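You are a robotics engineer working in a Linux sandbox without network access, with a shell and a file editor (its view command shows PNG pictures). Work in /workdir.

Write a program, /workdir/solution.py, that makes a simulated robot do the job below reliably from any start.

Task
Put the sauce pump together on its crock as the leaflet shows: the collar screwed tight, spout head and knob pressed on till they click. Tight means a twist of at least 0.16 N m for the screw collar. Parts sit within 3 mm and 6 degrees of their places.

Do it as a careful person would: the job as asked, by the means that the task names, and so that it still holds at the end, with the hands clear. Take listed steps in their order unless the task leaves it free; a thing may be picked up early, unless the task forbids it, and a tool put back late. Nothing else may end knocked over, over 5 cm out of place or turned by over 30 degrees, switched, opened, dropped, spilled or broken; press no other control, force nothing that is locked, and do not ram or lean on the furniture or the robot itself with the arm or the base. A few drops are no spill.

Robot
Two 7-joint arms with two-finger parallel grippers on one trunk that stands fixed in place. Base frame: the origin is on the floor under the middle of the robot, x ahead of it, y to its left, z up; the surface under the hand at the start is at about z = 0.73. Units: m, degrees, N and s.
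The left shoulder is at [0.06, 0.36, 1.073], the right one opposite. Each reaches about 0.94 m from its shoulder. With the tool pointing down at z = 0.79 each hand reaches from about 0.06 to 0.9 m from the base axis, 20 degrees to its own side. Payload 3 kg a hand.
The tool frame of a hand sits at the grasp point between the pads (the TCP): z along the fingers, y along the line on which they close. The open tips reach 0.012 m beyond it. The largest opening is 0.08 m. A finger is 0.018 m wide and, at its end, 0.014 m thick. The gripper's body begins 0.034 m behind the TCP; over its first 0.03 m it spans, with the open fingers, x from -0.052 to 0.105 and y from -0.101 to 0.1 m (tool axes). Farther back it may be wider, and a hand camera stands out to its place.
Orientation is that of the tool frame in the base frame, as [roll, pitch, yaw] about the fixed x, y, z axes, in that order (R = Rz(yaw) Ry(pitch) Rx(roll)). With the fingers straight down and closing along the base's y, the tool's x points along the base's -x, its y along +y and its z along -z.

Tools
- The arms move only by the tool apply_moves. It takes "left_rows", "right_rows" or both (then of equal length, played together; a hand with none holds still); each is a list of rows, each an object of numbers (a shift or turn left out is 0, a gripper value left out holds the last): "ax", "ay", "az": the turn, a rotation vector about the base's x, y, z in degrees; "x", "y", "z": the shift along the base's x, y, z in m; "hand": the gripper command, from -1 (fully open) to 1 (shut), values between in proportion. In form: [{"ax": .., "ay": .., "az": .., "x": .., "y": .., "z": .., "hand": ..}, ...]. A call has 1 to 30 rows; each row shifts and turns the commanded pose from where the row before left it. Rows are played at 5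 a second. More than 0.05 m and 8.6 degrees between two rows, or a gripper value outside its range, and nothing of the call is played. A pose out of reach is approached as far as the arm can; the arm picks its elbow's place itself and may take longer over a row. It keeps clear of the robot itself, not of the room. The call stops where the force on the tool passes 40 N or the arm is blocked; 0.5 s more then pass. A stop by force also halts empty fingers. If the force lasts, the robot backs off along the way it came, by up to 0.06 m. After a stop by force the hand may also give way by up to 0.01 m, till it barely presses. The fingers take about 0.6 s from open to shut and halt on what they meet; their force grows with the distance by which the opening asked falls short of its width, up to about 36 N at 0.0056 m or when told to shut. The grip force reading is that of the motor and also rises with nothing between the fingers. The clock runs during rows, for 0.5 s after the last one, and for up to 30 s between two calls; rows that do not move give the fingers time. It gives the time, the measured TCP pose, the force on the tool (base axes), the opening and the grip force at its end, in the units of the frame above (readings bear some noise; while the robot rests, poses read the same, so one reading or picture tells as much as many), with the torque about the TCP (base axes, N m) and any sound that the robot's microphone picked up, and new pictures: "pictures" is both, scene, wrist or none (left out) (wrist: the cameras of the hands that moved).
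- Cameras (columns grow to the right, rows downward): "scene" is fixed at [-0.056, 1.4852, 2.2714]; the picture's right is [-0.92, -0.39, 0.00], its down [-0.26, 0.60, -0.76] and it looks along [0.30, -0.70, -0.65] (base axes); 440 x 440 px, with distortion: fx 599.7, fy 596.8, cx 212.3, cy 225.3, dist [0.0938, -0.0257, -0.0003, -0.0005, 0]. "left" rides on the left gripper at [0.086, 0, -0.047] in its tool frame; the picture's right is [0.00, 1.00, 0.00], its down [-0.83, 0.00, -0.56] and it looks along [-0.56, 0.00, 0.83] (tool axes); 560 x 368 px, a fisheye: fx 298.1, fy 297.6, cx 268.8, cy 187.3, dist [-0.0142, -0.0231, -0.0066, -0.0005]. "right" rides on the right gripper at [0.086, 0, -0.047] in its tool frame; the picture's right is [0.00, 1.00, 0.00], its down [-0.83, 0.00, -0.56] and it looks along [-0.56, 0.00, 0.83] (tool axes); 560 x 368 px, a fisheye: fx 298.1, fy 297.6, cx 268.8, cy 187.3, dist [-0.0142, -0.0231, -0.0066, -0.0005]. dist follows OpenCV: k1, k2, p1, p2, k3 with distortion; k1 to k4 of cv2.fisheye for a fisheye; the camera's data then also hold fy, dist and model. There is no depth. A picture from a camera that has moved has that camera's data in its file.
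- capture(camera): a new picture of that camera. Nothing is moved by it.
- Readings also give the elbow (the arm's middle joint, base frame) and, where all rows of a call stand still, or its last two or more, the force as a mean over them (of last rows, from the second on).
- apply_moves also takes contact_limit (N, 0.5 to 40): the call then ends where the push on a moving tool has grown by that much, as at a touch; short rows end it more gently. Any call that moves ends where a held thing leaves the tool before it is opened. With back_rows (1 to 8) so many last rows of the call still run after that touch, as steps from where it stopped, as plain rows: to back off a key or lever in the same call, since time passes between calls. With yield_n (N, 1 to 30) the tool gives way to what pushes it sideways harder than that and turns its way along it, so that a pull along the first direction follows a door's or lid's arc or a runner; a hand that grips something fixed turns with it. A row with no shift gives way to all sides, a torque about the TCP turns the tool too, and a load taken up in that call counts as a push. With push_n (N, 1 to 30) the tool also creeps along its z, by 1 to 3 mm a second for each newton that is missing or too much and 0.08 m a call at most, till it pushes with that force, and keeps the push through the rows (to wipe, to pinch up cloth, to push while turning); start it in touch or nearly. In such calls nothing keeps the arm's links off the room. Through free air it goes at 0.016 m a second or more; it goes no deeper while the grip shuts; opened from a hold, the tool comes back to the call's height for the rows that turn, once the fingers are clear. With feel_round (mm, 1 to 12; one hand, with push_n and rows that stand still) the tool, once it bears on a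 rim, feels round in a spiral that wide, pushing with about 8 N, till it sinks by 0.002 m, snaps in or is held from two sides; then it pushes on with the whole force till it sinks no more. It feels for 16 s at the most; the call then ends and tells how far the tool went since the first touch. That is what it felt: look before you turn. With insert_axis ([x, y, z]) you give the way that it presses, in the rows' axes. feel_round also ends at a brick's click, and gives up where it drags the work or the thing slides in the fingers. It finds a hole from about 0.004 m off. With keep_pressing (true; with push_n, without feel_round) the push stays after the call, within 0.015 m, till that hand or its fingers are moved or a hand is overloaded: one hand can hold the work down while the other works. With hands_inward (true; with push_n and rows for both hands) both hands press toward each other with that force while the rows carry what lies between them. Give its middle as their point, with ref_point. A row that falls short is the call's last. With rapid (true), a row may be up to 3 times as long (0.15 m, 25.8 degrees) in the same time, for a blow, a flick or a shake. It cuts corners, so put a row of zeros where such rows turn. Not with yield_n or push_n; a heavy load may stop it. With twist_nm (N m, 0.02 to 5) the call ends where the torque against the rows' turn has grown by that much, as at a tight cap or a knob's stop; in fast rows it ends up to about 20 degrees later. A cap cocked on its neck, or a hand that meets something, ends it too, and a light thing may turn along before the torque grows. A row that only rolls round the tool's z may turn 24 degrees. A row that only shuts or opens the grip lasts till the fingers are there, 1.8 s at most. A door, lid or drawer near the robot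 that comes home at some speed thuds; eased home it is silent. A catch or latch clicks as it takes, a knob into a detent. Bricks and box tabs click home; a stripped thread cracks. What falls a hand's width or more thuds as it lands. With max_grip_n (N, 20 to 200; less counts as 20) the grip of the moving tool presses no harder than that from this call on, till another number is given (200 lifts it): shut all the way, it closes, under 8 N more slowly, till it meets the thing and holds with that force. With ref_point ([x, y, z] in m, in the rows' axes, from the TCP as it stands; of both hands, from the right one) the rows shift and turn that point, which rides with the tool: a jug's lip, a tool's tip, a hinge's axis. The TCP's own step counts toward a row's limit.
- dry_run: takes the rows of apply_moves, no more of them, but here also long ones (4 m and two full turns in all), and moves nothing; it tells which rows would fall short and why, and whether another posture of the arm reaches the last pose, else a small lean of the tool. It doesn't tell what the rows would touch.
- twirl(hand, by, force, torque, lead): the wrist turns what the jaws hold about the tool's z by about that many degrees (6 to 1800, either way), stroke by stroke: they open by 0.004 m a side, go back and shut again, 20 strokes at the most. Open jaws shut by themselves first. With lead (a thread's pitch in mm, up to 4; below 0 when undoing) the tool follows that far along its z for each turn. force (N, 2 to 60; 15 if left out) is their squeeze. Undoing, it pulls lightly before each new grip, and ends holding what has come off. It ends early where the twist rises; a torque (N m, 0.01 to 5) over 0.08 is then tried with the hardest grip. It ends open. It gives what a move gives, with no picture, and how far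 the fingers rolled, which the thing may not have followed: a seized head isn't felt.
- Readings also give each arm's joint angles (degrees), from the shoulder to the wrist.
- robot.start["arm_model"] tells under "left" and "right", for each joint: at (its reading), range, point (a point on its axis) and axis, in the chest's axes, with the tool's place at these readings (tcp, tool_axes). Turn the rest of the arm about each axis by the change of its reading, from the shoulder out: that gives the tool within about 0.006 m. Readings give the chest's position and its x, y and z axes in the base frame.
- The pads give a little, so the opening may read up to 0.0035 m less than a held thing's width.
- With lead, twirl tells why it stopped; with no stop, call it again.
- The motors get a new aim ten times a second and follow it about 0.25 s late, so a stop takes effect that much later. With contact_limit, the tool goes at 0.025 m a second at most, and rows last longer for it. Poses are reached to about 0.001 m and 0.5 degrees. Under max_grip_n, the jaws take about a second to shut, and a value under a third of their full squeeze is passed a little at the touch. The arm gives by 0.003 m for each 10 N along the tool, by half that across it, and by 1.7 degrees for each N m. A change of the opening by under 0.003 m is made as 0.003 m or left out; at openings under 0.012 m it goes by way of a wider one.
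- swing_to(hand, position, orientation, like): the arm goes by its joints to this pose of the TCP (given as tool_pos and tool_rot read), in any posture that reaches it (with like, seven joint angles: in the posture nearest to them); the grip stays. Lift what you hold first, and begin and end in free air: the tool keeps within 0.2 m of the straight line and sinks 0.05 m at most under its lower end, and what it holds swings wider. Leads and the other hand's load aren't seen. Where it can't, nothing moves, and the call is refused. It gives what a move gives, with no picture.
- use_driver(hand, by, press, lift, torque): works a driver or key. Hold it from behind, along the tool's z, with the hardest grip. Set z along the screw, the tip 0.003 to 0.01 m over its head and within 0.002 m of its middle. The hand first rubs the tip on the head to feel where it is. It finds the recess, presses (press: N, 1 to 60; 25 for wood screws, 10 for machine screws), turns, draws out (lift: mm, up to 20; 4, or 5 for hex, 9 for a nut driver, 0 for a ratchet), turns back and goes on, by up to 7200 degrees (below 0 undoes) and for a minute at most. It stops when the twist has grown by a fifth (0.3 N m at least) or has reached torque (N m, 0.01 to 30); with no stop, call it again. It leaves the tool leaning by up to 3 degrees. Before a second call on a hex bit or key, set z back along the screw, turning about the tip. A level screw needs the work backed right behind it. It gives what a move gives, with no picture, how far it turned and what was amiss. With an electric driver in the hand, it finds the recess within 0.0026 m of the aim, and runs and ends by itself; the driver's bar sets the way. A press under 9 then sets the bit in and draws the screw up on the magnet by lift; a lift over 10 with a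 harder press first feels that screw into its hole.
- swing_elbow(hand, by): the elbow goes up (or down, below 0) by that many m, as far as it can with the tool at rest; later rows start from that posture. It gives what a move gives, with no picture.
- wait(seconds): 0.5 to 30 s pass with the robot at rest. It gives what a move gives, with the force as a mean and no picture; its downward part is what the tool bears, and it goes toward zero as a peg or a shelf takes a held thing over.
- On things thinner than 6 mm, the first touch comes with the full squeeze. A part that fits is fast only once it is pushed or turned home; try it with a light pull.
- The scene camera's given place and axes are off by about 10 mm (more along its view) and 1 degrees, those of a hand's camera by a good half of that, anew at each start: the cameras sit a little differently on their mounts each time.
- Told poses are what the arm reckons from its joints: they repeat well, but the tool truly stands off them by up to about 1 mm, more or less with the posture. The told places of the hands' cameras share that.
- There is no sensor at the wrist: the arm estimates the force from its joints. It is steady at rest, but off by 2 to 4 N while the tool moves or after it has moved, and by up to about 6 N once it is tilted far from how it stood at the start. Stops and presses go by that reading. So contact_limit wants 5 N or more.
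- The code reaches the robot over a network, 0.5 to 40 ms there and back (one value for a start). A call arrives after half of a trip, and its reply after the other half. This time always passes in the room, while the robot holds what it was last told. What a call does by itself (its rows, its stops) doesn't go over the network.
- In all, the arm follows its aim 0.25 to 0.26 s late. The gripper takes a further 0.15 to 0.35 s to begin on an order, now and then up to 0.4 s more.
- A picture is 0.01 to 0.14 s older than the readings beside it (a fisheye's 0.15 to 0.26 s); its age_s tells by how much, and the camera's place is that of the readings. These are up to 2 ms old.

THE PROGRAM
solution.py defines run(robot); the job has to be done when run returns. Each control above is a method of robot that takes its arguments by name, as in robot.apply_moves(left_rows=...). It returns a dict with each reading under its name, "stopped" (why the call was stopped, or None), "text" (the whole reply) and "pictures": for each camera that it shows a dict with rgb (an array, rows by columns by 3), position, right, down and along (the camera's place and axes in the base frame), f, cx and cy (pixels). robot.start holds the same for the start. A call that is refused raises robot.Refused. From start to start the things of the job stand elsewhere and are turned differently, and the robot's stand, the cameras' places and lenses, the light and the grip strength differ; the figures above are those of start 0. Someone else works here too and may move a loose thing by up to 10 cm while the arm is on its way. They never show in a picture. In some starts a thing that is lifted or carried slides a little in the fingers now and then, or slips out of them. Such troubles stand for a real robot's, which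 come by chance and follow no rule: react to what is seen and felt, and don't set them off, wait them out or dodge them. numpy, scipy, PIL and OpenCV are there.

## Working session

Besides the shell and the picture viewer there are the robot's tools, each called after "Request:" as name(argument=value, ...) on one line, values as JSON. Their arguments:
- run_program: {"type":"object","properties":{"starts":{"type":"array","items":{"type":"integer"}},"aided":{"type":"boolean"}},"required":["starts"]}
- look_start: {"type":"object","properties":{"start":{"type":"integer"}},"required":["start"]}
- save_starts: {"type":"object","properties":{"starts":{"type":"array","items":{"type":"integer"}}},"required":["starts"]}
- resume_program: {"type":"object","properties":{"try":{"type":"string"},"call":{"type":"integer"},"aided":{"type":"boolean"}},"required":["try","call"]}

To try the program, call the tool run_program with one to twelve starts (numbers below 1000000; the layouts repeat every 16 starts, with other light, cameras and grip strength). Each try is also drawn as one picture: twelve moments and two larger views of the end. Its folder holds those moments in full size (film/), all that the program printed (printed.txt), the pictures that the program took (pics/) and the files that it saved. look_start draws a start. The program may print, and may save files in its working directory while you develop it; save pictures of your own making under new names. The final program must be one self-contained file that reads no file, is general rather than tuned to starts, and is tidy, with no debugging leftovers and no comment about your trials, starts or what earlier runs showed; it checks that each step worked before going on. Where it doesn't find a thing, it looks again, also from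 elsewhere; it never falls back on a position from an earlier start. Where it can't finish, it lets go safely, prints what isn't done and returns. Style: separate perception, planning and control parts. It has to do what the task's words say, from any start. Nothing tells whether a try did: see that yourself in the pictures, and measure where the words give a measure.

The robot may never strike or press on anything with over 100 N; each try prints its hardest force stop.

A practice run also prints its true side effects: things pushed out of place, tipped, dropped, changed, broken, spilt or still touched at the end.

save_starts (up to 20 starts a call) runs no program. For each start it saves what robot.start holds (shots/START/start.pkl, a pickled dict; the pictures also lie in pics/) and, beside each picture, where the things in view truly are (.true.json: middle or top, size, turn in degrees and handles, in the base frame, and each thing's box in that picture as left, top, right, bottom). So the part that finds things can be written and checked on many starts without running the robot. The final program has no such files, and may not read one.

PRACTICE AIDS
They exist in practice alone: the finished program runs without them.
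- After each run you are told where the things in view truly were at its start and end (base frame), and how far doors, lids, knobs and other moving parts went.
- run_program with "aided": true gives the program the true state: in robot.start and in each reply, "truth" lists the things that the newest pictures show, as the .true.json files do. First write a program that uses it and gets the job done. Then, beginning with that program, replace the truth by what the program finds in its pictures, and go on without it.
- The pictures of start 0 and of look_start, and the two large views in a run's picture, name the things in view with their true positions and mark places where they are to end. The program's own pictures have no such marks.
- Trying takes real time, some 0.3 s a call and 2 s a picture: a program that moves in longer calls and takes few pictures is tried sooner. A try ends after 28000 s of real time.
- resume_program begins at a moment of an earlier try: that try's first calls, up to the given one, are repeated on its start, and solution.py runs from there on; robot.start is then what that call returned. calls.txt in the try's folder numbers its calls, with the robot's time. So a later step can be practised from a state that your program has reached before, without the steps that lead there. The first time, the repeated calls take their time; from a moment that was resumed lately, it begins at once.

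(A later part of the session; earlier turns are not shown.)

```bash
cd /workdir; cat src/e_plan.py
```

```text
# ======================================================================================
# Planning
# ======================================================================================

@dataclass(frozen=True)
class Step:
    """One step of the leaflet. Heights are those of the part's underside over the crock's."""
    shape: Shape
    guide: Shape    # the fitted part that it goes into or onto
    way: str        # "set", "drop", "screw" or "snap"
    entry: float    # where it comes level with the guide's top
    touch: float    # where it first bears on the pump; for a drop, the height of the finger tips
    seat: float     # where it ends
    width: float    # its width between the fingers
    tips: float     # how far over its underside the finger tips take it


STEPS = (
    Step(LID, CROCK, "set", entry=0.105, touch=0.098, seat=0.098, width=0.040, tips=0.012),
    Step(BARREL, LID, "set", entry=0.126, touch=0.016, seat=0.016, width=0.032, tips=0.116),
    Step(BALL, BARREL, "drop", entry=0.143, touch=0.145, seat=0.028, width=0.018, tips=0.002),
    Step(SPRING, BARREL, "drop", entry=0.143, touch=0.145, seat=0.040, width=0.025, tips=0.043),
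    Step(PLUNGER, BARREL, "set", entry=0.143, touch=0.100, seat=0.100, width=0.012, tips=0.056),
    Step(COLLAR, PLUNGER, "screw", entry=0.188, touch=0.121, seat=0.112, width=0.050, tips=0.023),
    Step(HEAD, PLUNGER, "snap", entry=0.188, touch=0.181, seat=0.176, width=0.034, tips=0.005),
    Step(KNOB, HEAD, "snap", entry=0.211, touch=0.203, seat=0.202, width=0.040, tips=0.003),
)
PIN_GRIP = replace(STEPS[-2], width=0.009, tips=0.0275)    # the spout head by its pin, to move it only

SIDES = {"left": 1, "right": -1}
DOWN = np.diag([-1.0, 1.0, -1.0])
CAMERA_OUT = 0.086
FULL_OPENING, GRASP_SLACK = 0.08, 0.014
WRIST_BACK, WRIST_ASIDE, UPPER_ARM, FOREARM, ARM_RADIUS = 0.207, 0.088, 0.327, 0.392, 0.056
ROLL_RANGE = (-192.0, 102.0)
TILTS = (0, 5, -5, 10, -10, 15, -13, -16, 20, 25, 30, 40)
HAND_BOXES = (((-0.021, 0.021), (-0.102, 0.102), (-0.070, -0.034)),     # body
              ((-0.026, 0.026), (-0.102, 0.102), (-0.112, -0.070)),
              ((-0.032, 0.032), (-0.090, 0.090), (-0.160, -0.112)),     # flange
              ((0.070, 0.112), (-0.016, 0.016), (-0.083, -0.034)),      # camera
              ((0.030, 0.070), (-0.008, 0.008), (-0.110, -0.060)),
              ((-0.055, -0.021), (-0.018, 0.018), (-0.112, -0.040)))    # cable


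@dataclass(frozen=True)
class Pose:
    """A tool pose with a level closing axis. Yaw isn't wrapped; a tilt over zero raises the camera."""
    pos: np.ndarray
    yaw: float = 0.0
    tilt: float = 0.0

    @property
    def rot(self):
        return turn("ZY", [self.yaw, self.tilt]) @ DOWN

    def shifted(self, shift):
        return replace(self, pos=self.pos + shift)

    def at_height(self, z):
        return self.shifted((z - self.pos[2]) * UP)

    def carrying(self, held):
        """Where a body is that has the given pose in the tool frame."""
        return Body(held.shape, self.pos + self.rot @ held.pos, self.rot @ held.rot)


def in_tool(body, pos, rot):
    return Body(body.shape, (body.pos - pos) @ rot, rot.T @ body.rot)


def box_points(boxes, spacing):
    """Points on the faces of boxes."""
    points = []
    for box in boxes:
        sides = [np.linspace(a, b, 2 + int(abs(b - a) / spacing)) for a, b in box]
        grid = np.stack(np.meshgrid(*sides, indexing="ij"), -1)
        outer = np.ones(grid.shape[:3], bool)
        outer[1:-1, 1:-1, 1:-1] = False
        points.append(grid[outer])
    return np.concatenate(points)


PALM = box_points(HAND_BOXES, 0.011)


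def shoulder(side):
    return np.array([0.06, 0.36 * SIDES[side], 1.073])


def wrist_roll(side, pose):
    """About the angle that the arm's last joint has at this pose."""
    return SIDES[side] * (pose.yaw - heading(pose.pos - WRIST_BACK * pose.rot[:, 2] - shoulder(side)))


def yaw_for_roll(side, pos, roll):
    return heading(pos - shoulder(side)) + SIDES[side] * roll


def wrist_centre(side, pose):
    axis = pose.rot[:, 2]
    wrist = pose.pos - WRIST_BACK * axis
    back = shoulder(side) - wrist
    return wrist + WRIST_ASIDE * unit(back - axis * np.dot(back, axis))


def spare_reach(side, pose):
    return UPPER_ARM + FOREARM - np.linalg.norm(wrist_centre(side, pose) - shoulder(side))


def arm_balls(side, pose):
    """Middles of the balls that cover the wrist and the forearm, which bulges toward the other arm."""
    wrist = wrist_centre(side, pose)
    span = min(np.linalg.norm(wrist - shoulder(side)), UPPER_ARM + FOREARM)
    along = unit(wrist - shoulder(side))
    left = unit(np.cross(UP, along))
    ahead = (span ** 2 + UPPER_ARM ** 2 - FOREARM ** 2) / (2 * span)
    elbow = shoulder(side) + ahead * along + np.sqrt(max(UPPER_ARM ** 2 - ahead ** 2, 0.0)) * np.cross(along, left)
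    bulge = -0.085 * SIDES[side] * left
    corners = [pose.pos - 0.14 * pose.rot[:, 2], pose.pos - WRIST_BACK * pose.rot[:, 2], wrist, wrist + bulge,
               (wrist + elbow + bulge) / 2, elbow]
    return np.vstack([np.linspace(a, b, 6) for a, b in zip(corners, corners[1:])])


def tip_drop(tilt):
    """How far the finger tips reach below the middle of the pads."""
    return 0.007 * np.cos(np.radians(tilt)) + 0.009 * abs(np.sin(np.radians(tilt)))


def grasp_pose(step, body, yaw, tilt):
    """The tool pose that takes a part standing on the table or on the pump."""
    pose = Pose(body.at(step.tips + tip_drop(tilt)), yaw, tilt)
    return pose.shifted(-pose.rot @ PAD_MIDDLE)


def upright_tilt(held):
    """The tilt of the tool that brings a held part upright."""
    axis = DOWN @ held.axis
    return float(-np.degrees(np.arctan2(axis[0], axis[2])))


def holding_pose(held, goal, yaw):
    """The tool pose that holds a part upright at a goal; a spout sets the yaw, give or take whole turns."""
    pose = Pose(goal.pos, yaw, upright_tilt(held))
    if held.shape.spout:
        pose = replace(pose, yaw=yaw + wrap(heading(goal.rot[:, 0]) - heading(pose.rot @ held.rot[:, 0])))
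    return pose.shifted(-pose.rot @ held.pos)


def release_height(step, pose, held):
    """How high over the crock's underside the held part's is when it is let go or first bears."""
    if step.way != "drop":
        return step.touch
    return step.touch + (pose.rot @ (held.pos - PAD_MIDDLE))[2] + tip_drop(pose.tilt)


@dataclass
class Transfer:
    """How to take a part and where to bring it: onto the pump, or to a better spot on the table."""
    grip: Step
    side: str
    grasp: Pose
    place: Pose
    cost: float
    spot: Body = None


def cheapest(transfers):
    return min(filter(None, transfers), key=lambda transfer: transfer.cost, default=None)


class Planner:
    """Chooses arms and tool poses by a cost that counts tilt, narrow gaps and a stretched arm."""
    AWKWARD = 60

    def __init__(self, scene):
        self.scene = scene

    def travel_height(self, pose, held=None):
        """The height at which the tool and what it holds pass over everything."""
        tallest = max([TABLE + BARREL.height] + [body.at(body.shape.height)[2] for body in self.scene.bodies()])
        points = [PALM, box_points(finger_boxes(FULL_OPENING), 1.0)] + ([held.surface()] if held else [])
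        return tallest + 0.025 - (np.vstack(points) @ pose.rot[2]).min()

    def strain(self, side, pose, height):
        """The cost of reaching a pose and the place over it at the given height."""
        spare = min(spare_reach(side, pose), spare_reach(side, pose.at_height(height)))
        roll = wrist_roll(side, pose)
        if spare < 0.005 or not ROLL_RANGE[0] <= roll <= ROLL_RANGE[1] or SIDES[side] * pose.pos[1] < -0.25:
            return np.inf
        return 25000 * max(0.035 - spare, 0.0) ** 2 + 0.02 * abs(roll + 30)

    def crowding(self, side, pose, grip, solids, part):
        """The cost of the hand's and the arm's nearness to the solids, the table, the clutter and the part."""
        def fingers(opening, spacing):
            return pose.pos + box_points(finger_boxes(opening), spacing) @ pose.rot.T

        palm, own = pose.pos + PALM @ pose.rot.T, columns([part])
        hand = np.vstack([palm, fingers(grip.width + GRASP_SLACK, 0.005)])
        near = solids[np.hypot(*(solids[:, :2] - pose.pos[:2]).T) < solids[:, 2] + 0.2]
        room = min(gap(hand, near).min(), gap(arm_balls(side, pose), solids).min() - ARM_RADIUS,
                   palm[:, 2].min() - TABLE, gap(palm, own).min() + 0.005)
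        if part.shape.spout and grip is not PIN_GRIP:
            jaws = np.vstack([fingers(grip.width - 0.002, 0.003), fingers(grip.width + GRASP_SLACK, 0.003)])
            room = min(room, 2 * gap(jaws, own[np.hypot(*(own[:, :2] - part.pos[:2]).T) > 0.01]).min())
        if room < 0.003:
            return np.inf
        edge, depth = self.scene.clutter.nearness(hand)
        return 2e5 * max(0.016 - room, 0.0) ** 2 + min(2e5 * max(0.012 - edge, 0.0) ** 2, 100) + 1000 * depth

    def placing(self, side, grip, held, goal):
        """The best pose to hold a part upright at a goal, with its cost."""
        solids = columns(self.scene.bodies(without=held.shape))
        solids = solids[(np.hypot(*(solids[:, :2] - goal.pos[:2]).T) > 0.006) | (solids[:, 2] > goal.shape.radius + 0.02)]
        rolls = np.arange(ROLL_RANGE[0] + 10, ROLL_RANGE[1], 140 if held.shape.spout else 15)
        poses = [holding_pose(held, goal, yaw_for_roll(side, goal.pos, roll)) for roll in rolls]
        height = self.travel_height(poses[0], held)
        best = (np.inf, None)
        for strain, pose in sorted(((self.strain(side, pose, height), pose) for pose in poses), key=lambda o: o[0]):
            if strain < best[0]:
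                best = min(best, (strain + self.crowding(side, pose, grip, solids, goal), pose), key=lambda o: o[0])
        return best

    def grasps(self, grip, body, favoured):
        """Ways to take a part that are in reach and clear, as (cost, side, pose), tilt by tilt."""
        solids = columns(self.scene.bodies(without=body.shape))
        for tilt in TILTS:
            height, found = self.travel_height(Pose(body.pos, 0.0, tilt)) + grip.tips, []
            for side, roll in itertools.product(SIDES, np.arange(ROLL_RANGE[0] + 2, ROLL_RANGE[1], 3)):
                pose = grasp_pose(grip, body, yaw_for_roll(side, body.pos, roll), tilt)
                cost = self.strain(side, pose, height)
                if np.isfinite(cost):
                    cost += self.crowding(side, pose, grip, solids, body) + abs(tilt) + 4 * (side != favoured)
                    found.append((cost, side, pose))
            yield abs(tilt), sorted((grasp for grasp in found if np.isfinite(grasp[0])), key=lambda grasp: grasp[0])

    def fitting_goal(self, step, pose, held):
        """Where on the pump the held part is to be let go or to bear."""
        pos = self.scene.fitted(step.guide).pos * [1, 1, 0] + (TABLE + release_height(step, pose, held)) * UP
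        return Body(step.shape, pos, turn("z", self.scene.label))

    def direct(self, step, body, favoured):
        """The best way to bring a part onto the pump in one grasp, or None."""
        best, placings = None, {}
        for least, grasps in self.grasps(step, body, favoured):
            for cost, side, pose in grasps:
                if best and cost >= best.cost:
                    break
                key = (side, pose.tilt, pose.yaw if step.shape.spout else 0)
                if key not in placings:
                    held = in_tool(body, pose.pos, pose.rot)
                    placings[key] = self.placing(side, step, held, self.fitting_goal(step, pose, held))
                more, place = placings[key]
                best = cheapest([best, place and Transfer(step, side, pose, place, cost + more)])
            if best and best.cost <= least + 5:
                break
        return best

    def free_spots(self, shape):
        """Roomy places on the table near the middle of the work area, the best first."""
        spots = table_grid(((0.52, 0.76), (-0.2, 0.21)), 0.02).reshape(-1, 3)
        room = np.minimum(gap(spots, columns(self.scene.bodies(without=shape))),
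                          self.scene.clutter.lookup(self.scene.clutter.room, spots))
        merit = np.minimum(room, 0.11) - 0.15 * np.hypot(spots[:, 0] - 0.6, spots[:, 1])
        for i in np.argsort(-merit)[:16:2]:
            for spin in range(0, 360, 45) if shape.spout else [0]:
                spot = Body(shape, spots[i], turn("z", spin))
                foot = spot.surface()
                if min(gap(foot, columns(self.scene.bodies(without=shape))).min(),
                       self.scene.clutter.lookup(self.scene.clutter.room, foot).min()) > 0.025:
                    yield spot

    def foresee(self, step):
        """A planner for the scene as it will be at a later step."""
        scene = copy.copy(self.scene)
        scene.pump, scene.loose = list(scene.pump), dict(scene.loose)
        for earlier in STEPS[:STEPS.index(step)]:
            if scene.loose.pop(earlier.shape, None):
                scene.pump.append(Body(earlier.shape, scene.pump[0].pos + earlier.seat * UP, turn("z", scene.label)))
        return Planner(scene)

    def by_way_of_table(self, step, favoured):
        """The best way to move a part now to a spot from where it can go onto the pump in its turn, or None."""
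        body, later, best = self.scene.loose[step.shape], self.foresee(step), None
        grasps = [(cost + 15 * (grip is PIN_GRIP), grip, side, pose)
                  for grip in ([step, PIN_GRIP] if step.shape.spout else [step])
                  for _, found in self.grasps(grip, body, favoured) for cost, side, pose in found[:3]]
        grasps = sorted(grasps, key=lambda grasp: grasp[0])[:6]
        for spot in itertools.islice(self.free_spots(step.shape), 12) if grasps else ():
            onward = later.direct(step, spot, favoured)
            for cost, grip, side, pose in grasps if onward else ():
                more, place = self.placing(side, grip, in_tool(body, pose.pos, pose.rot), spot)
                best = cheapest([best, place and Transfer(grip, side, pose, place, cost + more + onward.cost, spot)])
            if best and best.cost < grasps[0][0] + 25:
                break
        return best

    def transfer(self, step, favoured):
        """The way to get a part onto the pump in its turn: directly, or first to a better spot."""
        best = self.foresee(step).direct(step, self.scene.loose[step.shape], favoured)
        if best and best.cost < self.AWKWARD:
            return best
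        other = self.by_way_of_table(step, favoured)
        return cheapest([best, other and replace(other, cost=other.cost + 15)])

    def looking(self, point, azimuths, sides, distance=0.12):
        """The arm and pose to look at a point from about one of the given azimuths, or None."""
        options = []
        for side, azimuth, swerve, tilt, nearer in itertools.product(
                sides, azimuths, (0, 20, -20, 45, -45, 90, -90), (0, 15, -15), (0.0, 0.04)):
            yaw = yaw_for_roll(side, point, -45)
            yaw += wrap(azimuth + swerve - 180 - yaw)
            pose = Pose(point - (distance - nearer - CAMERA_OUT) * turn("z", yaw)[:, 0], yaw, tilt)
            pose = pose.at_height(self.travel_height(pose))
            cost = self.strain(side, pose, pose.pos[2]) + abs(swerve) / 2 + abs(tilt) + 200 * nearer
            if np.isfinite(cost):
                depth = self.scene.clutter.nearness(pose.pos + PALM @ pose.rot.T)[1]
                options.append((cost + 1000 * depth, side, pose))
        return min(options, key=lambda option: option[0])[1:] if options else None

    def screwing(self, collar):
        """The arm that best reaches a collar from straight above, or None."""
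        poses = {side: Pose(collar.at(0.04), yaw_for_roll(side, collar.pos, -30)) for side in SIDES}
        costs = {side: self.strain(side, pose, self.travel_height(pose)) for side, pose in poses.items()}
        side = min(costs, key=costs.get)
        return side if np.isfinite(costs[side]) else None
```

```bash
cd /workdir; cat src/f_ctrl.py; cat src/y_dev.py
```

```text
# ======================================================================================
# Control
# ======================================================================================

class Setback(Exception):
    """Something went otherwise than planned."""


class Arm:
    """One arm with its gripper and wrist camera."""

    def __init__(self, robot, side):
        self.robot, self.side, self.mount = robot, side, Mount()
        self.held = None    # the part between the fingers, in the tool frame
        self.read(robot.start)

    def read(self, reply):
        def get(name):
            return np.array(reply[f"{self.side}_{name}"])

        self.pos, self.rot = get("tool_pos"), Rotation.from_euler("xyz", get("tool_rot"), degrees=True).as_matrix()
        self.force, self.torque, self.opening = get("force"), get("ft_torque"), float(get("grip_width"))
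        self.roll, self.reply = get("joint angles")[6], reply

    @property
    def pose(self):
        level, about = self.rot @ DOWN, yaw_for_roll(self.side, self.pos, self.roll)
        tilt = np.degrees(np.arctan2(-level[2, 0], level[2, 2]))
        return Pose(self.pos, about + wrap(heading(level[:, 1]) - 90 - about), tilt)

    @property
    def load(self):
        """Where the held part is."""
        return Body(self.held.shape, self.pos + self.rot @ self.held.pos, self.rot @ self.held.rot)

    def heard(self, sound):
        return any(line.startswith("heard") and sound in line for line in self.reply["text"].splitlines())

    def play(self, rows, **options):
        """Plays rows; tells whether they all ran. Raises if the held part is lost on the way."""
        for first in range(0, len(rows), 30):
            self.read(self.robot.apply_moves(**{f"{self.side}_rows": rows[first:first + 30]}, **options))
            if self.held and not self.holds():
                name, self.held = self.held.shape.name, None
                raise Setback(f"the {name} slipped out of the fingers")
            if self.reply["stopped"]:
                return False
        return True

    def holds(self):
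        return self.opening > self.held_width - 0.005

    def move(self, goal, step=0.04, opening=None, **options):
        """Goes straight to a pose; tells whether nothing stopped it."""
        start, rot = self.pose, self.rot
        shift, yaw, tilt = goal.pos - start.pos, goal.yaw - start.yaw, goal.tilt - start.tilt
        count = int(max(np.linalg.norm(shift) / step, np.hypot(yaw, tilt) / 7.5)) + 1
        rows = []
        for share in np.arange(1, count + 1) / count:
            before, rot = rot, Pose(start.pos, start.yaw + share * yaw, start.tilt + share * tilt).rot
            values = np.r_[shift / count, Rotation.from_matrix(rot @ before.T).as_rotvec(degrees=True)]
            rows.append(dict(zip(("x", "y", "z", "ax", "ay", "az"), map(float, values))))
        if opening is not None:
            rows[0]["hand"] = 1 - 2 * opening / FULL_OPENING
        return self.play(rows, **options)

    def go(self, goal, step=0.04, **options):
        """Goes to a pose through what should be free air."""
        for _ in range(3):
            if not self.move(goal, step, **options):
                raise Setback(f"the {self.side} arm was stopped: {self.reply['stopped']}")
            if np.linalg.norm(self.pos - goal.pos) < 0.003 and abs(self.pose.yaw - goal.yaw) < 2:
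                return
        raise Setback(f"the {self.side} arm doesn't reach {goal.pos.round(3)}")

    def shut(self):
        self.play([{"hand": 1.0}])

    def open(self, opening):
        self.held = None
        self.play([{"hand": 1 - 2 * min(opening, FULL_OPENING) / FULL_OPENING}])

    def hold(self, body):
        self.held, self.held_width = in_tool(body, self.pos, self.rot), self.opening

    def look(self):
        self.play([{"x": 0.0}] * 2, pictures="wrist")
        note_view(self)  # DEV
        return View(self.reply["pictures"][self.side], self.mount, self.pos, self.rot, self.opening)


class Job:
    """Carries out the leaflet's steps, checking each, and starts a step anew after a setback."""
    STATIONS = ((0.52, 0.24, 0, 10), (0.72, 0.14, 0, 0), (0.66, 0.26, -90, 0),
                (0.76, 0.24, -150, 0), (0.52, 0.0, 0, 10), (0.66, 0.02, 80, 0))
    PROBES = np.array([(0, 0), (0, 0), (1, 0), (-1, 0), (0, 1), (0, -1), (2, 0), (-2, 0)]) * 0.0013

    def __init__(self, robot):
        self.arms = {side: Arm(robot, side) for side in SIDES}
        self.arm = self.arms["right"]
        self.scene = Scene()
        self.planner = Planner(self.scene)
        self.todo = list(STEPS)

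    # ---- getting about

    def rise(self, least=0.0):
        pose = self.arm.pose
        height = max(self.planner.travel_height(pose, self.arm.held), least)
        if pose.pos[2] < height - 0.003:
            self.arm.move(pose.at_height(min(pose.pos[2] + 0.02, height)), step=0.01)
            self.arm.move(pose.at_height(height))

    def travel(self, goal, opening=None):
        """Brings the tool over a pose, clear of everything on the way."""
        height = max(self.planner.travel_height(goal, self.arm.held), goal.pos[2])
        self.rise()
        self.arm.go(goal.at_height(height), opening=opening)

    def park(self):
        self.rise(0.98)
        self.arm.go(Pose(np.array([0.38, 0.48 * SIDES[self.arm.side], 1.08])), opening=FULL_OPENING)

    def use(self, side):
        if side != self.arm.side:
            self.park()
            self.arm = self.arms[side]
        return self.arm

    def look_at(self, point, azimuths, sides=None, distance=0.12):
        way = self.planner.looking(point, azimuths, sides or [self.arm.side], distance)
        if way is None:
            raise Setback(f"no camera gets a view of {point.round(3)}")
        self.use(way[0])
        self.travel(way[1], opening=FULL_OPENING)
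        return self.arm.look()

    def survey(self):
        """Looks over the whole table with both cameras and finds the pump and the parts still to be fitted."""
        views = []
        for side in sorted(SIDES, key=lambda side: side == self.arm.side):
            self.use(side)
            for x, y, yaw, tilt in self.STATIONS:
                self.travel(Pose(np.array([x, SIDES[side] * y, 1.0]), SIDES[side] * yaw, tilt), FULL_OPENING)
                views.append(self.arm.look())
        self.scene.take_stock(views, [step.shape for step in self.todo])
        self.scene.label = find_label(self.scene.pump[0], views, self.scene.loose.values())[0]
        for body in self.scene.bodies(): compare("survey", body)  # DEV

    # ---- taking and putting down

    def check_standing(self, shape, views):
        """Measures a loose part in the newest pictures."""
        others = self.scene.bodies(without=shape)
        score, body = measure_standing(self.scene.loose[shape], views[-1:], others)
        compare(f"stand {score:.2f}", body)  # DEV
        if score < PRESENT - 0.05:
            raise Setback(f"the {shape.name} isn't where it was")
        if len(views) > 1 and np.linalg.norm(body.pos - self.scene.loose[shape].pos) < 0.004:
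            body = measure_standing(body, views, others)[1]
            compare(f"  both", body)  # DEV
        self.scene.loose[shape] = Body(shape, body.pos * [1, 1, 0] + TABLE * UP, body.rot)
        return self.scene.loose[shape]

    def take(self, transfer):
        """Measures a part from two sides, grasps it and lifts it."""
        grip, shape, yaw, tilt = transfer.grip, transfer.grip.shape, transfer.grasp.yaw, transfer.grasp.tilt
        trace("TAKE", shape.name, transfer.side, round(yaw), tilt, round(transfer.cost), transfer.spot and transfer.spot.pos)  # DEV
        arm = self.use(transfer.side)
        views = [self.look_at(self.scene.loose[shape].pos, (yaw + 90, yaw - 90), distance=0.10)]
        grasp = grasp_pose(grip, self.check_standing(shape, views), yaw, tilt)
        self.travel(grasp, opening=grip.width + GRASP_SLACK)
        arm.go(grasp.shifted((shape.height - grip.tips + 0.025) * UP), step=0.015)
        views.append(arm.look())
        body = self.check_standing(shape, views)
        grasp = grasp_pose(grip, body, yaw, tilt)
        for height in (shape.height - grip.tips + 0.006, 0.004, 0.0):
            arm.go(grasp.shifted(height * UP), step=0.004, contact_limit=9)
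        arm.shut()
        trace("  grip", arm.opening, (arm.pos - grasp.pos).round(4) * 1000)  # DEV
        if abs(arm.opening - grip.width + 0.001) > 0.003:
            raise Setback(f"the fingers closed to {arm.opening:.4f} m on the {shape.name}")
        across = arm.rot[:, 1]
        arm.hold(body.shifted(across * np.dot(arm.pos - body.pos, across)))
        del self.scene.loose[shape]
        self.check_held(arm.look(), keep=True)  # DEV
        self.rise()

    def check_held(self, view, keep=False):
        arm = self.arm
        score, body = measure_held(arm.load, view, self.scene.bodies())
        held = in_tool(body, arm.pos, arm.rot)
        trace(f"  held {score:.2f} d", ((held.at(0) - arm.held.at(0)) * 1000).round(1), "swing", round(upright_tilt(held) - upright_tilt(arm.held), 1))  # DEV
        compare("  nominal", arm.load)  # DEV
        if score < PRESENT - 0.1:
            raise Setback(f"the {body.shape.name} doesn't sit in the fingers as it should")
        if not keep and (np.linalg.norm(held.pos - arm.held.pos) > 0.002 or abs(upright_tilt(held) - upright_tilt(arm.held)) > 3):
            arm.held = held

    def put_down(self, transfer):
        """Stands the held part on a free spot of the table."""
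        arm, spot = self.arm, transfer.spot
        self.travel(transfer.place)
        self.check_held(arm.look())
        pose = holding_pose(arm.held, spot, transfer.place.yaw)
        arm.go(pose.shifted(0.02 * UP), step=0.02)
        arm.move(pose.shifted(-0.002 * UP), step=0.002, contact_limit=7)
        self.scene.loose[spot.shape] = spot
        arm.open(transfer.grip.width + GRASP_SLACK)
        self.rise()

    def plan(self, step):
        if step.shape not in self.scene.loose:
            raise Setback(f"the {step.shape.name} is nowhere to be seen")
        transfer = self.planner.transfer(step, self.arm.side)
        if transfer is None:
            raise Setback(f"there is no clear way to take the {step.shape.name}")
        return transfer

    def bring_into_reach(self, step):
        """Moves a part to a better spot if it couldn't well go onto the pump from where it is."""
        transfer = self.plan(step)
        if transfer.spot:
            self.take(transfer)
            self.put_down(transfer)

    # ---- fitting

    def check_pump(self, views):
        score = self.scene.measure_pump(views, [self.arm.load] if self.arm.held else [])
        compare(f"pump {score:.2f}", self.scene.pump[-1])  # DEV
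        if score < PRESENT:
            raise Setback("the crock isn't where it was")

    def over_pump(self, step, yaw, height, offset=(0.0, 0.0)):
        """The tool pose that holds the part over its guide, with its underside at this height."""
        goal = self.planner.fitting_goal(step, self.arm.pose, self.arm.held)
        goal = goal.shifted(turn("z", yaw) @ [*offset, TABLE + height - goal.pos[2]])
        return holding_pose(self.arm.held, goal, yaw)

    def sight(self):
        view = self.arm.look()
        self.check_held(view)
        self.check_pump([view])

    def insert(self, step, place):
        """Lowers the held part into or onto the pump, probing round about if it catches on a rim."""
        arm = self.arm
        self.travel(place)
        self.sight()
        for offset in self.PROBES:
            arm.go(self.over_pump(step, place.yaw, step.entry + 0.012), step=0.01)
            self.sight()
            for height in (0.006, 0.002):
                arm.move(self.over_pump(step, place.yaw, step.entry + height, offset), step=0.003, contact_limit=8)
            depth = release_height(step, arm.pose, arm.held)
            goal = self.over_pump(step, place.yaw, depth - (0.0 if step.way == "drop" else 0.003), offset)
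            trace("  aim", ((arm.pos - goal.pos) * 1000).round(1))  # DEV
            if arm.pos[2] - goal.pos[2] < 0.02 or arm.move(goal.shifted(0.012 * UP), step=0.004, contact_limit=8):
                arm.move(goal, step=0.002, contact_limit=8)
            short = arm.load.pos[2] - TABLE - depth
            trace("  short", round(short * 1000, 1), arm.force, bool(arm.reply["stopped"]))  # DEV
            if short < 0.003:
                return
            arm.move(arm.pose.at_height(self.over_pump(step, place.yaw, step.entry + 0.012).pos[2]), step=0.01)
        raise Setback(f"the {step.shape.name} doesn't go onto the {step.guide.name}")

    def snap(self, step):
        """Presses the held part down till it clicks, then eases the push."""
        arm, pressed, clicked = self.arm, 0.0, False
        rest, start = arm.force[2], arm.pos[2]
        while not clicked and pressed < 0.018 and arm.force[2] - rest < 30:
            arm.play([{"z": -0.001}])
            pressed, clicked = pressed + 0.001, arm.heard("snap") or arm.heard("click")
        trace("  snap", clicked, pressed, round(start - arm.pos[2], 4), arm.force)  # DEV
        arm.play([{"z": float(pressed - (start - arm.pos[2])) / 4}] * 4)
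        if not clicked:
            raise Setback(f"the {step.shape.name} didn't click")

    def screw(self, step):
        """Screws the collar down stroke by stroke, pressing so that the lid doesn't turn along, till it's tight."""
        side = self.planner.screwing(self.scene.fitted(COLLAR))
        if side is None:
            raise Setback("no arm reaches the collar from above")
        arm, opening, grip_height = self.use(side), step.width + GRASP_SLACK, None
        for _ in range(9):
            centre = self.scene.fitted(COLLAR).pos
            yaw = max(yaw_for_roll(side, centre, roll) for roll in (-150, 90))
            self.travel(Pose(centre, yaw), opening=opening)
            self.follow_collar([arm.look()])
            rod_top = self.scene.fitted(COLLAR).pos * [1, 1, 0] + (TABLE + step.entry) * UP
            palm_on_rod = Pose(rod_top - 0.034 * UP, yaw)
            arm.go(palm_on_rod.shifted(0.02 * UP), step=0.015)
            arm.go(palm_on_rod.shifted(0.008 * UP), step=0.004)
            if grip_height is None:
                arm.move(palm_on_rod.shifted(-0.004 * UP), step=0.001, contact_limit=6)
                grip_height = arm.pos[2] + 0.002
            arm.move(palm_on_rod.at_height(grip_height), step=0.002)
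            arm.shut()
            if abs(arm.opening - step.width) > 0.004:
                raise Setback("the fingers missed the collar")
            tight = self.stroke()
            arm.play([{"x": 0.0}] * 5, push_n=1, keep_pressing=True)
            arm.open(opening)
            self.rise()
            if tight:
                return
        raise Setback("the collar doesn't come tight")

    def stroke(self):
        """Turns the gripped collar by up to two thirds of a turn; tells whether it came tight."""
        arm, twists = self.arm, []
        arm.play([{"x": 0.0}] * 5, push_n=20, keep_pressing=True)
        z0 = arm.pos[2]  # DEV
        for _ in range(16):
            arm.play([{"az": -7.5}] * 2, push_n=20, keep_pressing=True)
            twists.append(arm.torque[2])
            if len(twists) >= 3 and np.mean(twists[-3:]) > 0.3:
                break
        trace("  stroke", z0, arm.pos[2], arm.opening, " ".join(f"{t * 100:.0f}" for t in twists))  # DEV
        return np.mean(twists[-3:]) > 0.3

    def follow_collar(self, views):
        height = self.scene.measure_height(COLLAR, views)
        trace("  collar at", round((height - TABLE - 0.112) * 1000, 1))  # DEV
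        self.check_pump(views)
        return height

    def read_label(self):
        """Looks at the crock's label from both sides and measures its heading."""
        crock, views = self.scene.pump[0], []
        for aside in (35, -35, 125, -125):
            views.append(self.look_at(crock.pos, [self.scene.label + aside], SIDES, distance=0.18))
            self.check_pump(views[-1:])
            label, clarity = find_label(self.scene.pump[0], views, self.scene.loose.values())
            trace("  label", label, round(clarity, 2), truth_label())  # DEV
            if len(views) > 1 and clarity > 0.4:
                self.scene.label = label
                return views
        raise Setback("the crock's label can't be made out")

    def do(self, step):
        if step.shape is PLUNGER:
            for later in self.todo[1:]:
                self.bring_into_reach(later)
        if step.shape is HEAD:
            self.read_label()
        self.bring_into_reach(step)
        transfer = self.planner.direct(step, self.scene.loose[step.shape], self.arm.side)
        if transfer is None:
            raise Setback(f"there is no clear way to take the {step.shape.name}")
        self.take(transfer)
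        self.insert(step, transfer.place)
        if step.way == "snap":
            self.snap(step)
        body = self.arm.load
        self.arm.open(step.width + 0.010)
        trace("  released", self.arm.heard("thud"))  # DEV
        self.rise()
        if step.way != "drop":
            height = TABLE + (step.touch if step.way == "screw" else step.seat)
            self.scene.pump.append(Body(step.shape, body.pos * [1, 1, 0] + height * UP, turn("z", self.scene.label)))
        self.arm.open(FULL_OPENING)
        view = self.arm.look()
        self.check_pump([view])
        trace("  seated", round(likeness(self.scene.pump[-1], [view], self.scene.bodies()), 2))  # DEV
        if step.way == "screw":
            self.screw(step)

    def run(self):
        self.survey()
        while self.todo:
            self.do(self.todo[0])
            self.todo.pop(0)
        self.park()


def run(robot):
    robot = recorded(robot)  # DEV
    job = Job(robot)
    try:
        job.run()
    except Setback as setback:
        print("Not done:", setback)
        job.arm.look()  # DEV
        robot.capture(camera="scene")  # DEV


import pickle, time
TRUTH, LOG = {}, []
TRUE_NAMES = {'sauce crock': CROCK, 'crock lid': LID, 'pump barrel': BARREL, 'valve ball': BALL, 'pump spring': SPRING, 'pump plunger': PLUNGER, 'screw collar': COLLAR, 'spout head': HEAD, 'push knob': KNOB}
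def trace(*a):
    print(*a, flush=True)
class recorded:
    def __init__(s, robot):
        s.robot, s.start, s.n = robot, robot.start, 0
        s.note(robot.start)
    def note(s, r):
        for t in r.get('truth') or []:
            if t['name'] in TRUE_NAMES:
                sh = TRUE_NAMES[t['name']]; old = TRUTH.get(sh)
                TRUTH[sh] = t
        return r
    def __getattr__(s, name):
        def call(**k):
            r = getattr(s.robot, name)(**k); s.n += 1
            for l in r['text'].split('\n'):
                if not l.startswith(('time_s', 'left_', 'right_', 'chest')) and 'joints allow' not in l and 'changed by as much' not in l and 'picture' not in l and l.strip() and 'snap' not in l:
                    print(f'   >> call {s.n} t={r["time_s"]}', l[:160], flush=True)
            LOG.append(s.n)
            return s.note(r)
        return call
def note_view(arm):
    with open('views.pkl', 'ab') as f:
        pickle.dump(dict(call=len(LOG), arm=arm.side, pic=arm.reply['pictures'][arm.side], pos=arm.pos, rot=arm.rot, width=arm.opening, truth=arm.reply.get('truth'),
                         mount=dict(arm.mount.__dict__), held=arm.held and (arm.held.shape.name, arm.held.pos, arm.held.rot)), f)
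def truth_label():
    return TRUTH and wrap(TRUTH[CROCK]['yaw'] - 90)
def compare(tag, body):
    t = TRUTH.get(body.shape)
    if t is None:
        return print('  ', tag, body.shape.name[:6], body.pos.round(4), f'#{len(LOG)}', flush=True)
    p = np.array([*t['centre'][:2], t['foot_top_z'][0]]); extra = ''; q = body.at(body.shape.height / 2); q[2] = body.pos[2]
    if body.shape.spout:
        p -= 0.0325 * turn('z', t['yaw'] - 90)[:, 0]; extra = f"spin {wrap(heading(body.rot[:, 0]) - t['yaw'] + 90):.1f}"
    if t['tilt']: extra += f" TILT {t['tilt']}"
    print('  ', tag, body.shape.name[:6], 'err', ((q - p) * 1000).round(1), extra, f'#{len(LOG)}', flush=True)
```

```bash
cd /workdir; cat runs/016_start28/printed.txt | cut -c1-170; ls runs/016_start28; cat dev/lib.py
```

```text
cands collar [0.82, 0.39, 0.31]
cands knob [0.83, 0.45, 0.36]
cands barrel [0.66, 0.16, 0.16]
cands lid [0.81, 0.42, 0.28]
cands spout head [0.65, 0.31, 0.3]
cands plunger [0.69, 0.0]
cands spring [0.59, 0.25, 0.0]
cands ball [0.6, 0.0, -0.02]
   survey crock err [ 0.8 -0.2 -0.4]  #26
   survey collar err [ 1.4  0.3 -0.5]  #26
   survey knob err [ 0.8 -0.3  0.1]  #26
   survey barrel err [0.7 0.5 0.1]  #26
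   survey lid err [ 0.6 -0.2  0.2]  #26
   survey spout  err [ 0.7  0.2 -0.1] spin -0.1 #26
   survey plunge err [0.9 0.4 0.3]  #26
   survey spring err [ 0.4  0.3 -0.4]  #26
   survey ball err [1.4 0.1 0. ]  #26
TAKE lid left -37 0 4 None
   stand 0.82 lid err [ 0.1  0.8 -0.2]  #29
   stand 0.76 lid err [ 0.6 -0.3 -0.5]  #32
     both lid err [ 0.4  0.  -0.1]  #32
  grip 0.0394 [0.1 0.2 0.4]
  held 0.77 d [ 0.   0.2 -0.1] swing -0.4
     nominal lid err [ 0.6  0.2 -0. ]  #37
  held 0.71 d [-0.5  0.  -0.1] swing -0.3
     nominal lid err [ 0.4 -0.2 -0.1]  #41
   pump 0.78 crock err [ 0.7 -0.5 -0.4]  #41
  held 0.67 d [-0.6  0.1  0. ] swing 1.2
     nominal lid err [-0.1 -0.7 -0.1]  #43
   pump 0.74 crock err [ 0.8 -0.7 -0.4]  #43
  aim [-0.1 -0.2 11.3]
  short -0.4 [-1.3  1.8  4.8] False
  released False
   pump 0.74 lid err [ 0.3 -0.1  0. ]  #51
  seated 0.63
TAKE barrel left -33 -5 8 None
   stand 0.68 barrel err [ 0.1  0.3 -0.1]  #53
   stand 0.69 barrel err [ 0.4  0.7 -0.5]  #56
     both barrel err [ 0.4  0.7 -0.6]  #56
  grip 0.0304 [0.1 0.1 0.7]
  held 0.59 d [-1.7 -0.1  0.6] swing -0.0
     nominal barrel err [0.8 1.3 0. ]  #61
  held 0.67 d [-0.1 -0.8  1.4] swing -0.6
     nominal barrel err [1.4 0.3 0.9]  #65
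   pump 0.75 lid err [ 0.6 -0.1  0. ]  #65
  held 0.69 d [ 0.5 -0.6  0.5] swing -0.8
     nominal barrel err [ 1.7 -0.   0. ]  #67
   pump 0.77 lid err [ 0.8 -0.1  0. ]  #67
  aim [0.00e+00 1.00e-01 1.15e+02]
  short 0.2 [-2.1  0.2  5.3] False
  released False
   pump 0.65 barrel err [ 1.  -0.7  0. ]  #76
  seated 0.56
TAKE ball left -83 0 0 None
   stand 0.56 ball err [-2.6  1.5  0. ]  #80
   stand 0.66 ball err [ 0.8 -1.  -0. ]  #83
  grip 0.0164 [-0.4  0.7 -0.2]
  held 0.62 d [ 0.  -0.   0.2] swing -0.0
     nominal ball err [-0.5 -1.1 -0. ]  TILT 1 #88
  held 0.63 d [ 0.9  0.1 -0.5] swing -0.0
     nominal ball err [ 0.6 -1.2 -0.4]  TILT 1 #92
   pump 0.69 barrel err [ 1.  -0.6  0. ]  #92
  held 0.49 d [-2.   0.1  1.2] swing -0.0
     nominal ball err [ 0.4 -0.6  0.4]  #94
   pump 0.66 barrel err [ 1.  -0.7  0. ]  #94
  aim [ 0.3 -0.2  2.7]
  short 0.1 [ 0.6 -0.9  0.8] False
   >> call 98 t=188.1 heard: thud
  released True
   pump 0.68 barrel err [ 2.5 -1.6  0. ]  #102
  seated 0.47
TAKE spring right 52 -5 9 None
   stand 0.69 spring err [-0.3  0.7 -0.5]  #107
   stand 0.56 spring err [-0.   1.3 -0.6]  #110
     both spring err [-0.   1.3 -0.7]  #110
  grip 0.0246 [-0.2  0.7  0.1]
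  held 0.60 d [-5.7  0.3  0.6] swing 6.4
     nominal spring err [0.5 0.6 0. ]  TILT 1 #115
  held 0.64 d [-2.8  0.3 -0. ] swing 3.0
     nominal spring err [ 0.2  1.6 -0.1]  TILT 1 #119
   pump 0.78 barrel err [ 3.1 -0.2  0. ]  #119
  held 0.66 d [-2.7 -0.1  0.1] swing 3.1
     nominal spring err [0.2 2.4 1. ]  TILT 3 #121
   pump 0.74 barrel err [4.2 0.3 0. ]  #121
  aim [-0.   0.3 44.4]
  short 41.0 [-0.3 -0.2  0.6] True
  held 0.62 d [1.2 0.1 0.1] swing -0.2
     nominal spring err [1.1 3.5 0.8]  TILT 7 #127
   pump 0.72 barrel err [3.6 1.8 0. ]  #127
  aim [ 0.1 -0.1 43.6]
  short 41.5 [ 0.5 -0.8  0.1] True
  held 0.62 d [2.6 0.1 1.3] swing -3.0
     nominal spring err [0.8 3.7 1.7]  TILT 9 #133
   pump 0.70 barrel err [3.9 2.7 0. ]  #133
  aim [-0.7  0.6 44.7]
  short 40.7 [0.1 0.2 1. ] True
  held 0.56 d [ 1.9  0.2 -0.2] swing -0.1
     nominal spring err [ 0.7  4.  -0.3]  TILT 7 #139
   pump 0.72 barrel err [3.8 2.7 0. ]  #139
  aim [-0.2  0.2 44.3]
  short 40.7 [0.8 0.1 0.4] True
  held 0.58 d [-0.3  0.1  0.7] swing 0.3
     nominal spring err [ 1.1  4.7 -0.1]  TILT 8 #145
   pump 0.72 barrel err [3.7 3.2 0. ]  #145
  aim [ 0.2  0.3 45.3]
  short 40.2 [ 0.1 -0.3 -0.3] True
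  held 0.58 d [3.9 0.1 0.9] swing -3.3
     nominal spring err [ 1.7  4.9 -0.2]  TILT 9 #151
   pump 0.74 barrel err [3.5 3.1 0. ]  #151
  aim [-0.3 -0.3 45.1]
  short 40.9 [ 0.3 -0.2 -0.5] True
  held 0.62 d [ 0.7 -0.   0.2] swing -0.7
     nominal spring err [ 0.6  3.1 -1.4]  TILT 6 #157
   pump 0.73 barrel err [3.7 3.1 0. ]  #157
  aim [-0.1 -0.1 45.4]
  short 40.3 [ 0.   0.8 -0.1] True
  held 0.56 d [1.7 0.2 0.1] swing -0.7
     nominal spring err [ 1.1  3.2 -1.2]  TILT 7 #163
   pump 0.75 barrel err [3.4 3.4 0. ]  #163
  aim [-0.7  0.3 45.3]
  short 39.9 [1.2 0.6 0.9] True
Not done: the spring doesn't go onto the barrel
Traceback (most recent call last):
  File "solution.py", line 1402, in run
    job.run()
    ~~~~~~~^^
  File "solution.py", line 1393, in run
    self.do(self.todo[0])
    ~~~~~~~^^^^^^^^^^^^^^
  File "solution.py", line 1373, in do
    self.insert(step, transfer.place)
    ~~~~~~~~~~~^^^^^^^^^^^^^^^^^^^^^^
  File "solution.py", line 1286, in insert
    raise Setback(f"the {step.shape.name} doesn't go onto the {step.guide.name}")
<run_path>.Setback: the spring doesn't go onto the barrel

During handling of the above exception, another exception occurred:

Traceback (most recent call last):
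  File "solution.py", line 1406, in run
    robot.capture(camera="scene")  # DEV
    ~~~~~~~~~~~~~^^^^^^^^^^^^^^^^
  File "solution.py", line 1429, in call
    print(f'   >> call {s.n} t={r["time_s"]}', l[:160], flush=True)
                                ~^^^^^^^^^^
KeyError: 'time_s'
calls.txt
film
film.png
pics
printed.txt
solution.py
views.pkl
import sys,glob,pickle,time,os
import numpy as np, cv2
ns={'__name__':'sol'}
import types
mod=types.ModuleType('sol'); sys.modules['sol']=mod
src=''.join(open(f).read() for f in sorted(glob.glob('/workdir/src/[a-y]_*.py')))
open('/tmp/sol_cat.py','w').write(src)
exec(compile(src,'/tmp/sol_cat.py','exec'),mod.__dict__)
globals().update({k:v for k,v in mod.__dict__.items() if not k.startswith('__')})
NAMES={'sauce crock':CROCK,'crock lid':LID,'pump barrel':BARREL,'valve ball':BALL,'pump spring':SPRING,'pump plunger':PLUNGER,'screw collar':COLLAR,'spout head':HEAD,'push knob':KNOB}
def true_body(t):
    s=NAMES[t['name']]; p=np.array([*t['centre'][:2],t['foot_top_z'][0]]); R=turn('z',t['yaw']-90)
    if s is HEAD: p-=0.0325*R[:,0]
    return Body(s,p,R)
def rotm(r): return Rotation.from_euler('xyz',r,degrees=True).as_matrix()
def survey(f):
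    d=pickle.load(open(f,'rb')); M={'left':Mount(),'right':Mount()}
    V=[View(v['pic'],M[v['arm']],np.array(v['pos']),rotm(v['rot']),v['width']) for v in d['views']]
    T={NAMES[t['name']].name:true_body(t) for t in d['truth'] if t['name'] in NAMES}
    return V,M,T,d
SURV=sorted(glob.glob('/workdir/runs/01[45]_*/survey.pkl'),key=lambda f:int(f.split('start')[1].split('/')[0]))
def draw(view,bodies,S=1,crop=None,col=(0,0,255),apart=3):
    im=cv2.resize(np.clip(view.rgb,0,255).astype('u1')[...,::-1],None,fx=S,fy=S,interpolation=cv2.INTER_CUBIC)
    m=cv2.resize(view.usable,None,fx=S,fy=S,interpolation=cv2.INTER_NEAREST); e=cv2.morphologyEx(m,cv2.MORPH_GRADIENT,np.ones((2,2)))>0; im[e]=(255,128,0)
    for b in bodies:
        for u in view.edges_of(b,apart,hiders=bodies)[1]:
            x,y=((u+.5)*S).astype(int)
            if 0<=x<im.shape[1] and 0<=y<im.shape[0]: im[y:y+1+(S>2),x:x+1+(S>2)]=col
    if crop is not None:
        x0,y0,x1,y1=[int(c*S) for c in crop]; im=cv2.copyMakeBorder(im,600,600,600,600,0)[y0+600:y1+600,x0+600:x1+600]
    return np.ascontiguousarray(im[::-1,::-1])
def sheet(ims,cols,out='/workdir/view/a.png'):
    ims=list(ims)
    while len(ims)%cols: ims.append(np.zeros_like(ims[0]))
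    cv2.imwrite(out,np.vstack([np.hstack(ims[i:i+cols]) for i in range(0,len(ims),cols)]))
BYNAME={s.name:s for s in SHAPES+(CROCK,)}
def stock(f):
    V,M,T,d=survey(f); m,b=pickle.load(open(f.replace('survey.pkl','stock.pkl'),'rb'))
    for k in M: M[k].__dict__.update(m[k])
    for v in V: v.update()
    return V,M,T,{n:Body(BYNAME[n],*x) for n,x in b.items()},d
def zoom(v,b,bodies,S=4,half=40):
    c=v.project(b.at(b.shape.height/2)); return draw(v,bodies,S,(int(c[0])-half,int(c[1])-half,int(c[0])+half,int(c[1])+half))
def inview(v,b):
    c=v.project(b.at(b.shape.height/2)); return 30<c[0]<530 and 20<c[1]<320 and v.usable[int(c[1]),int(c[0])]
```

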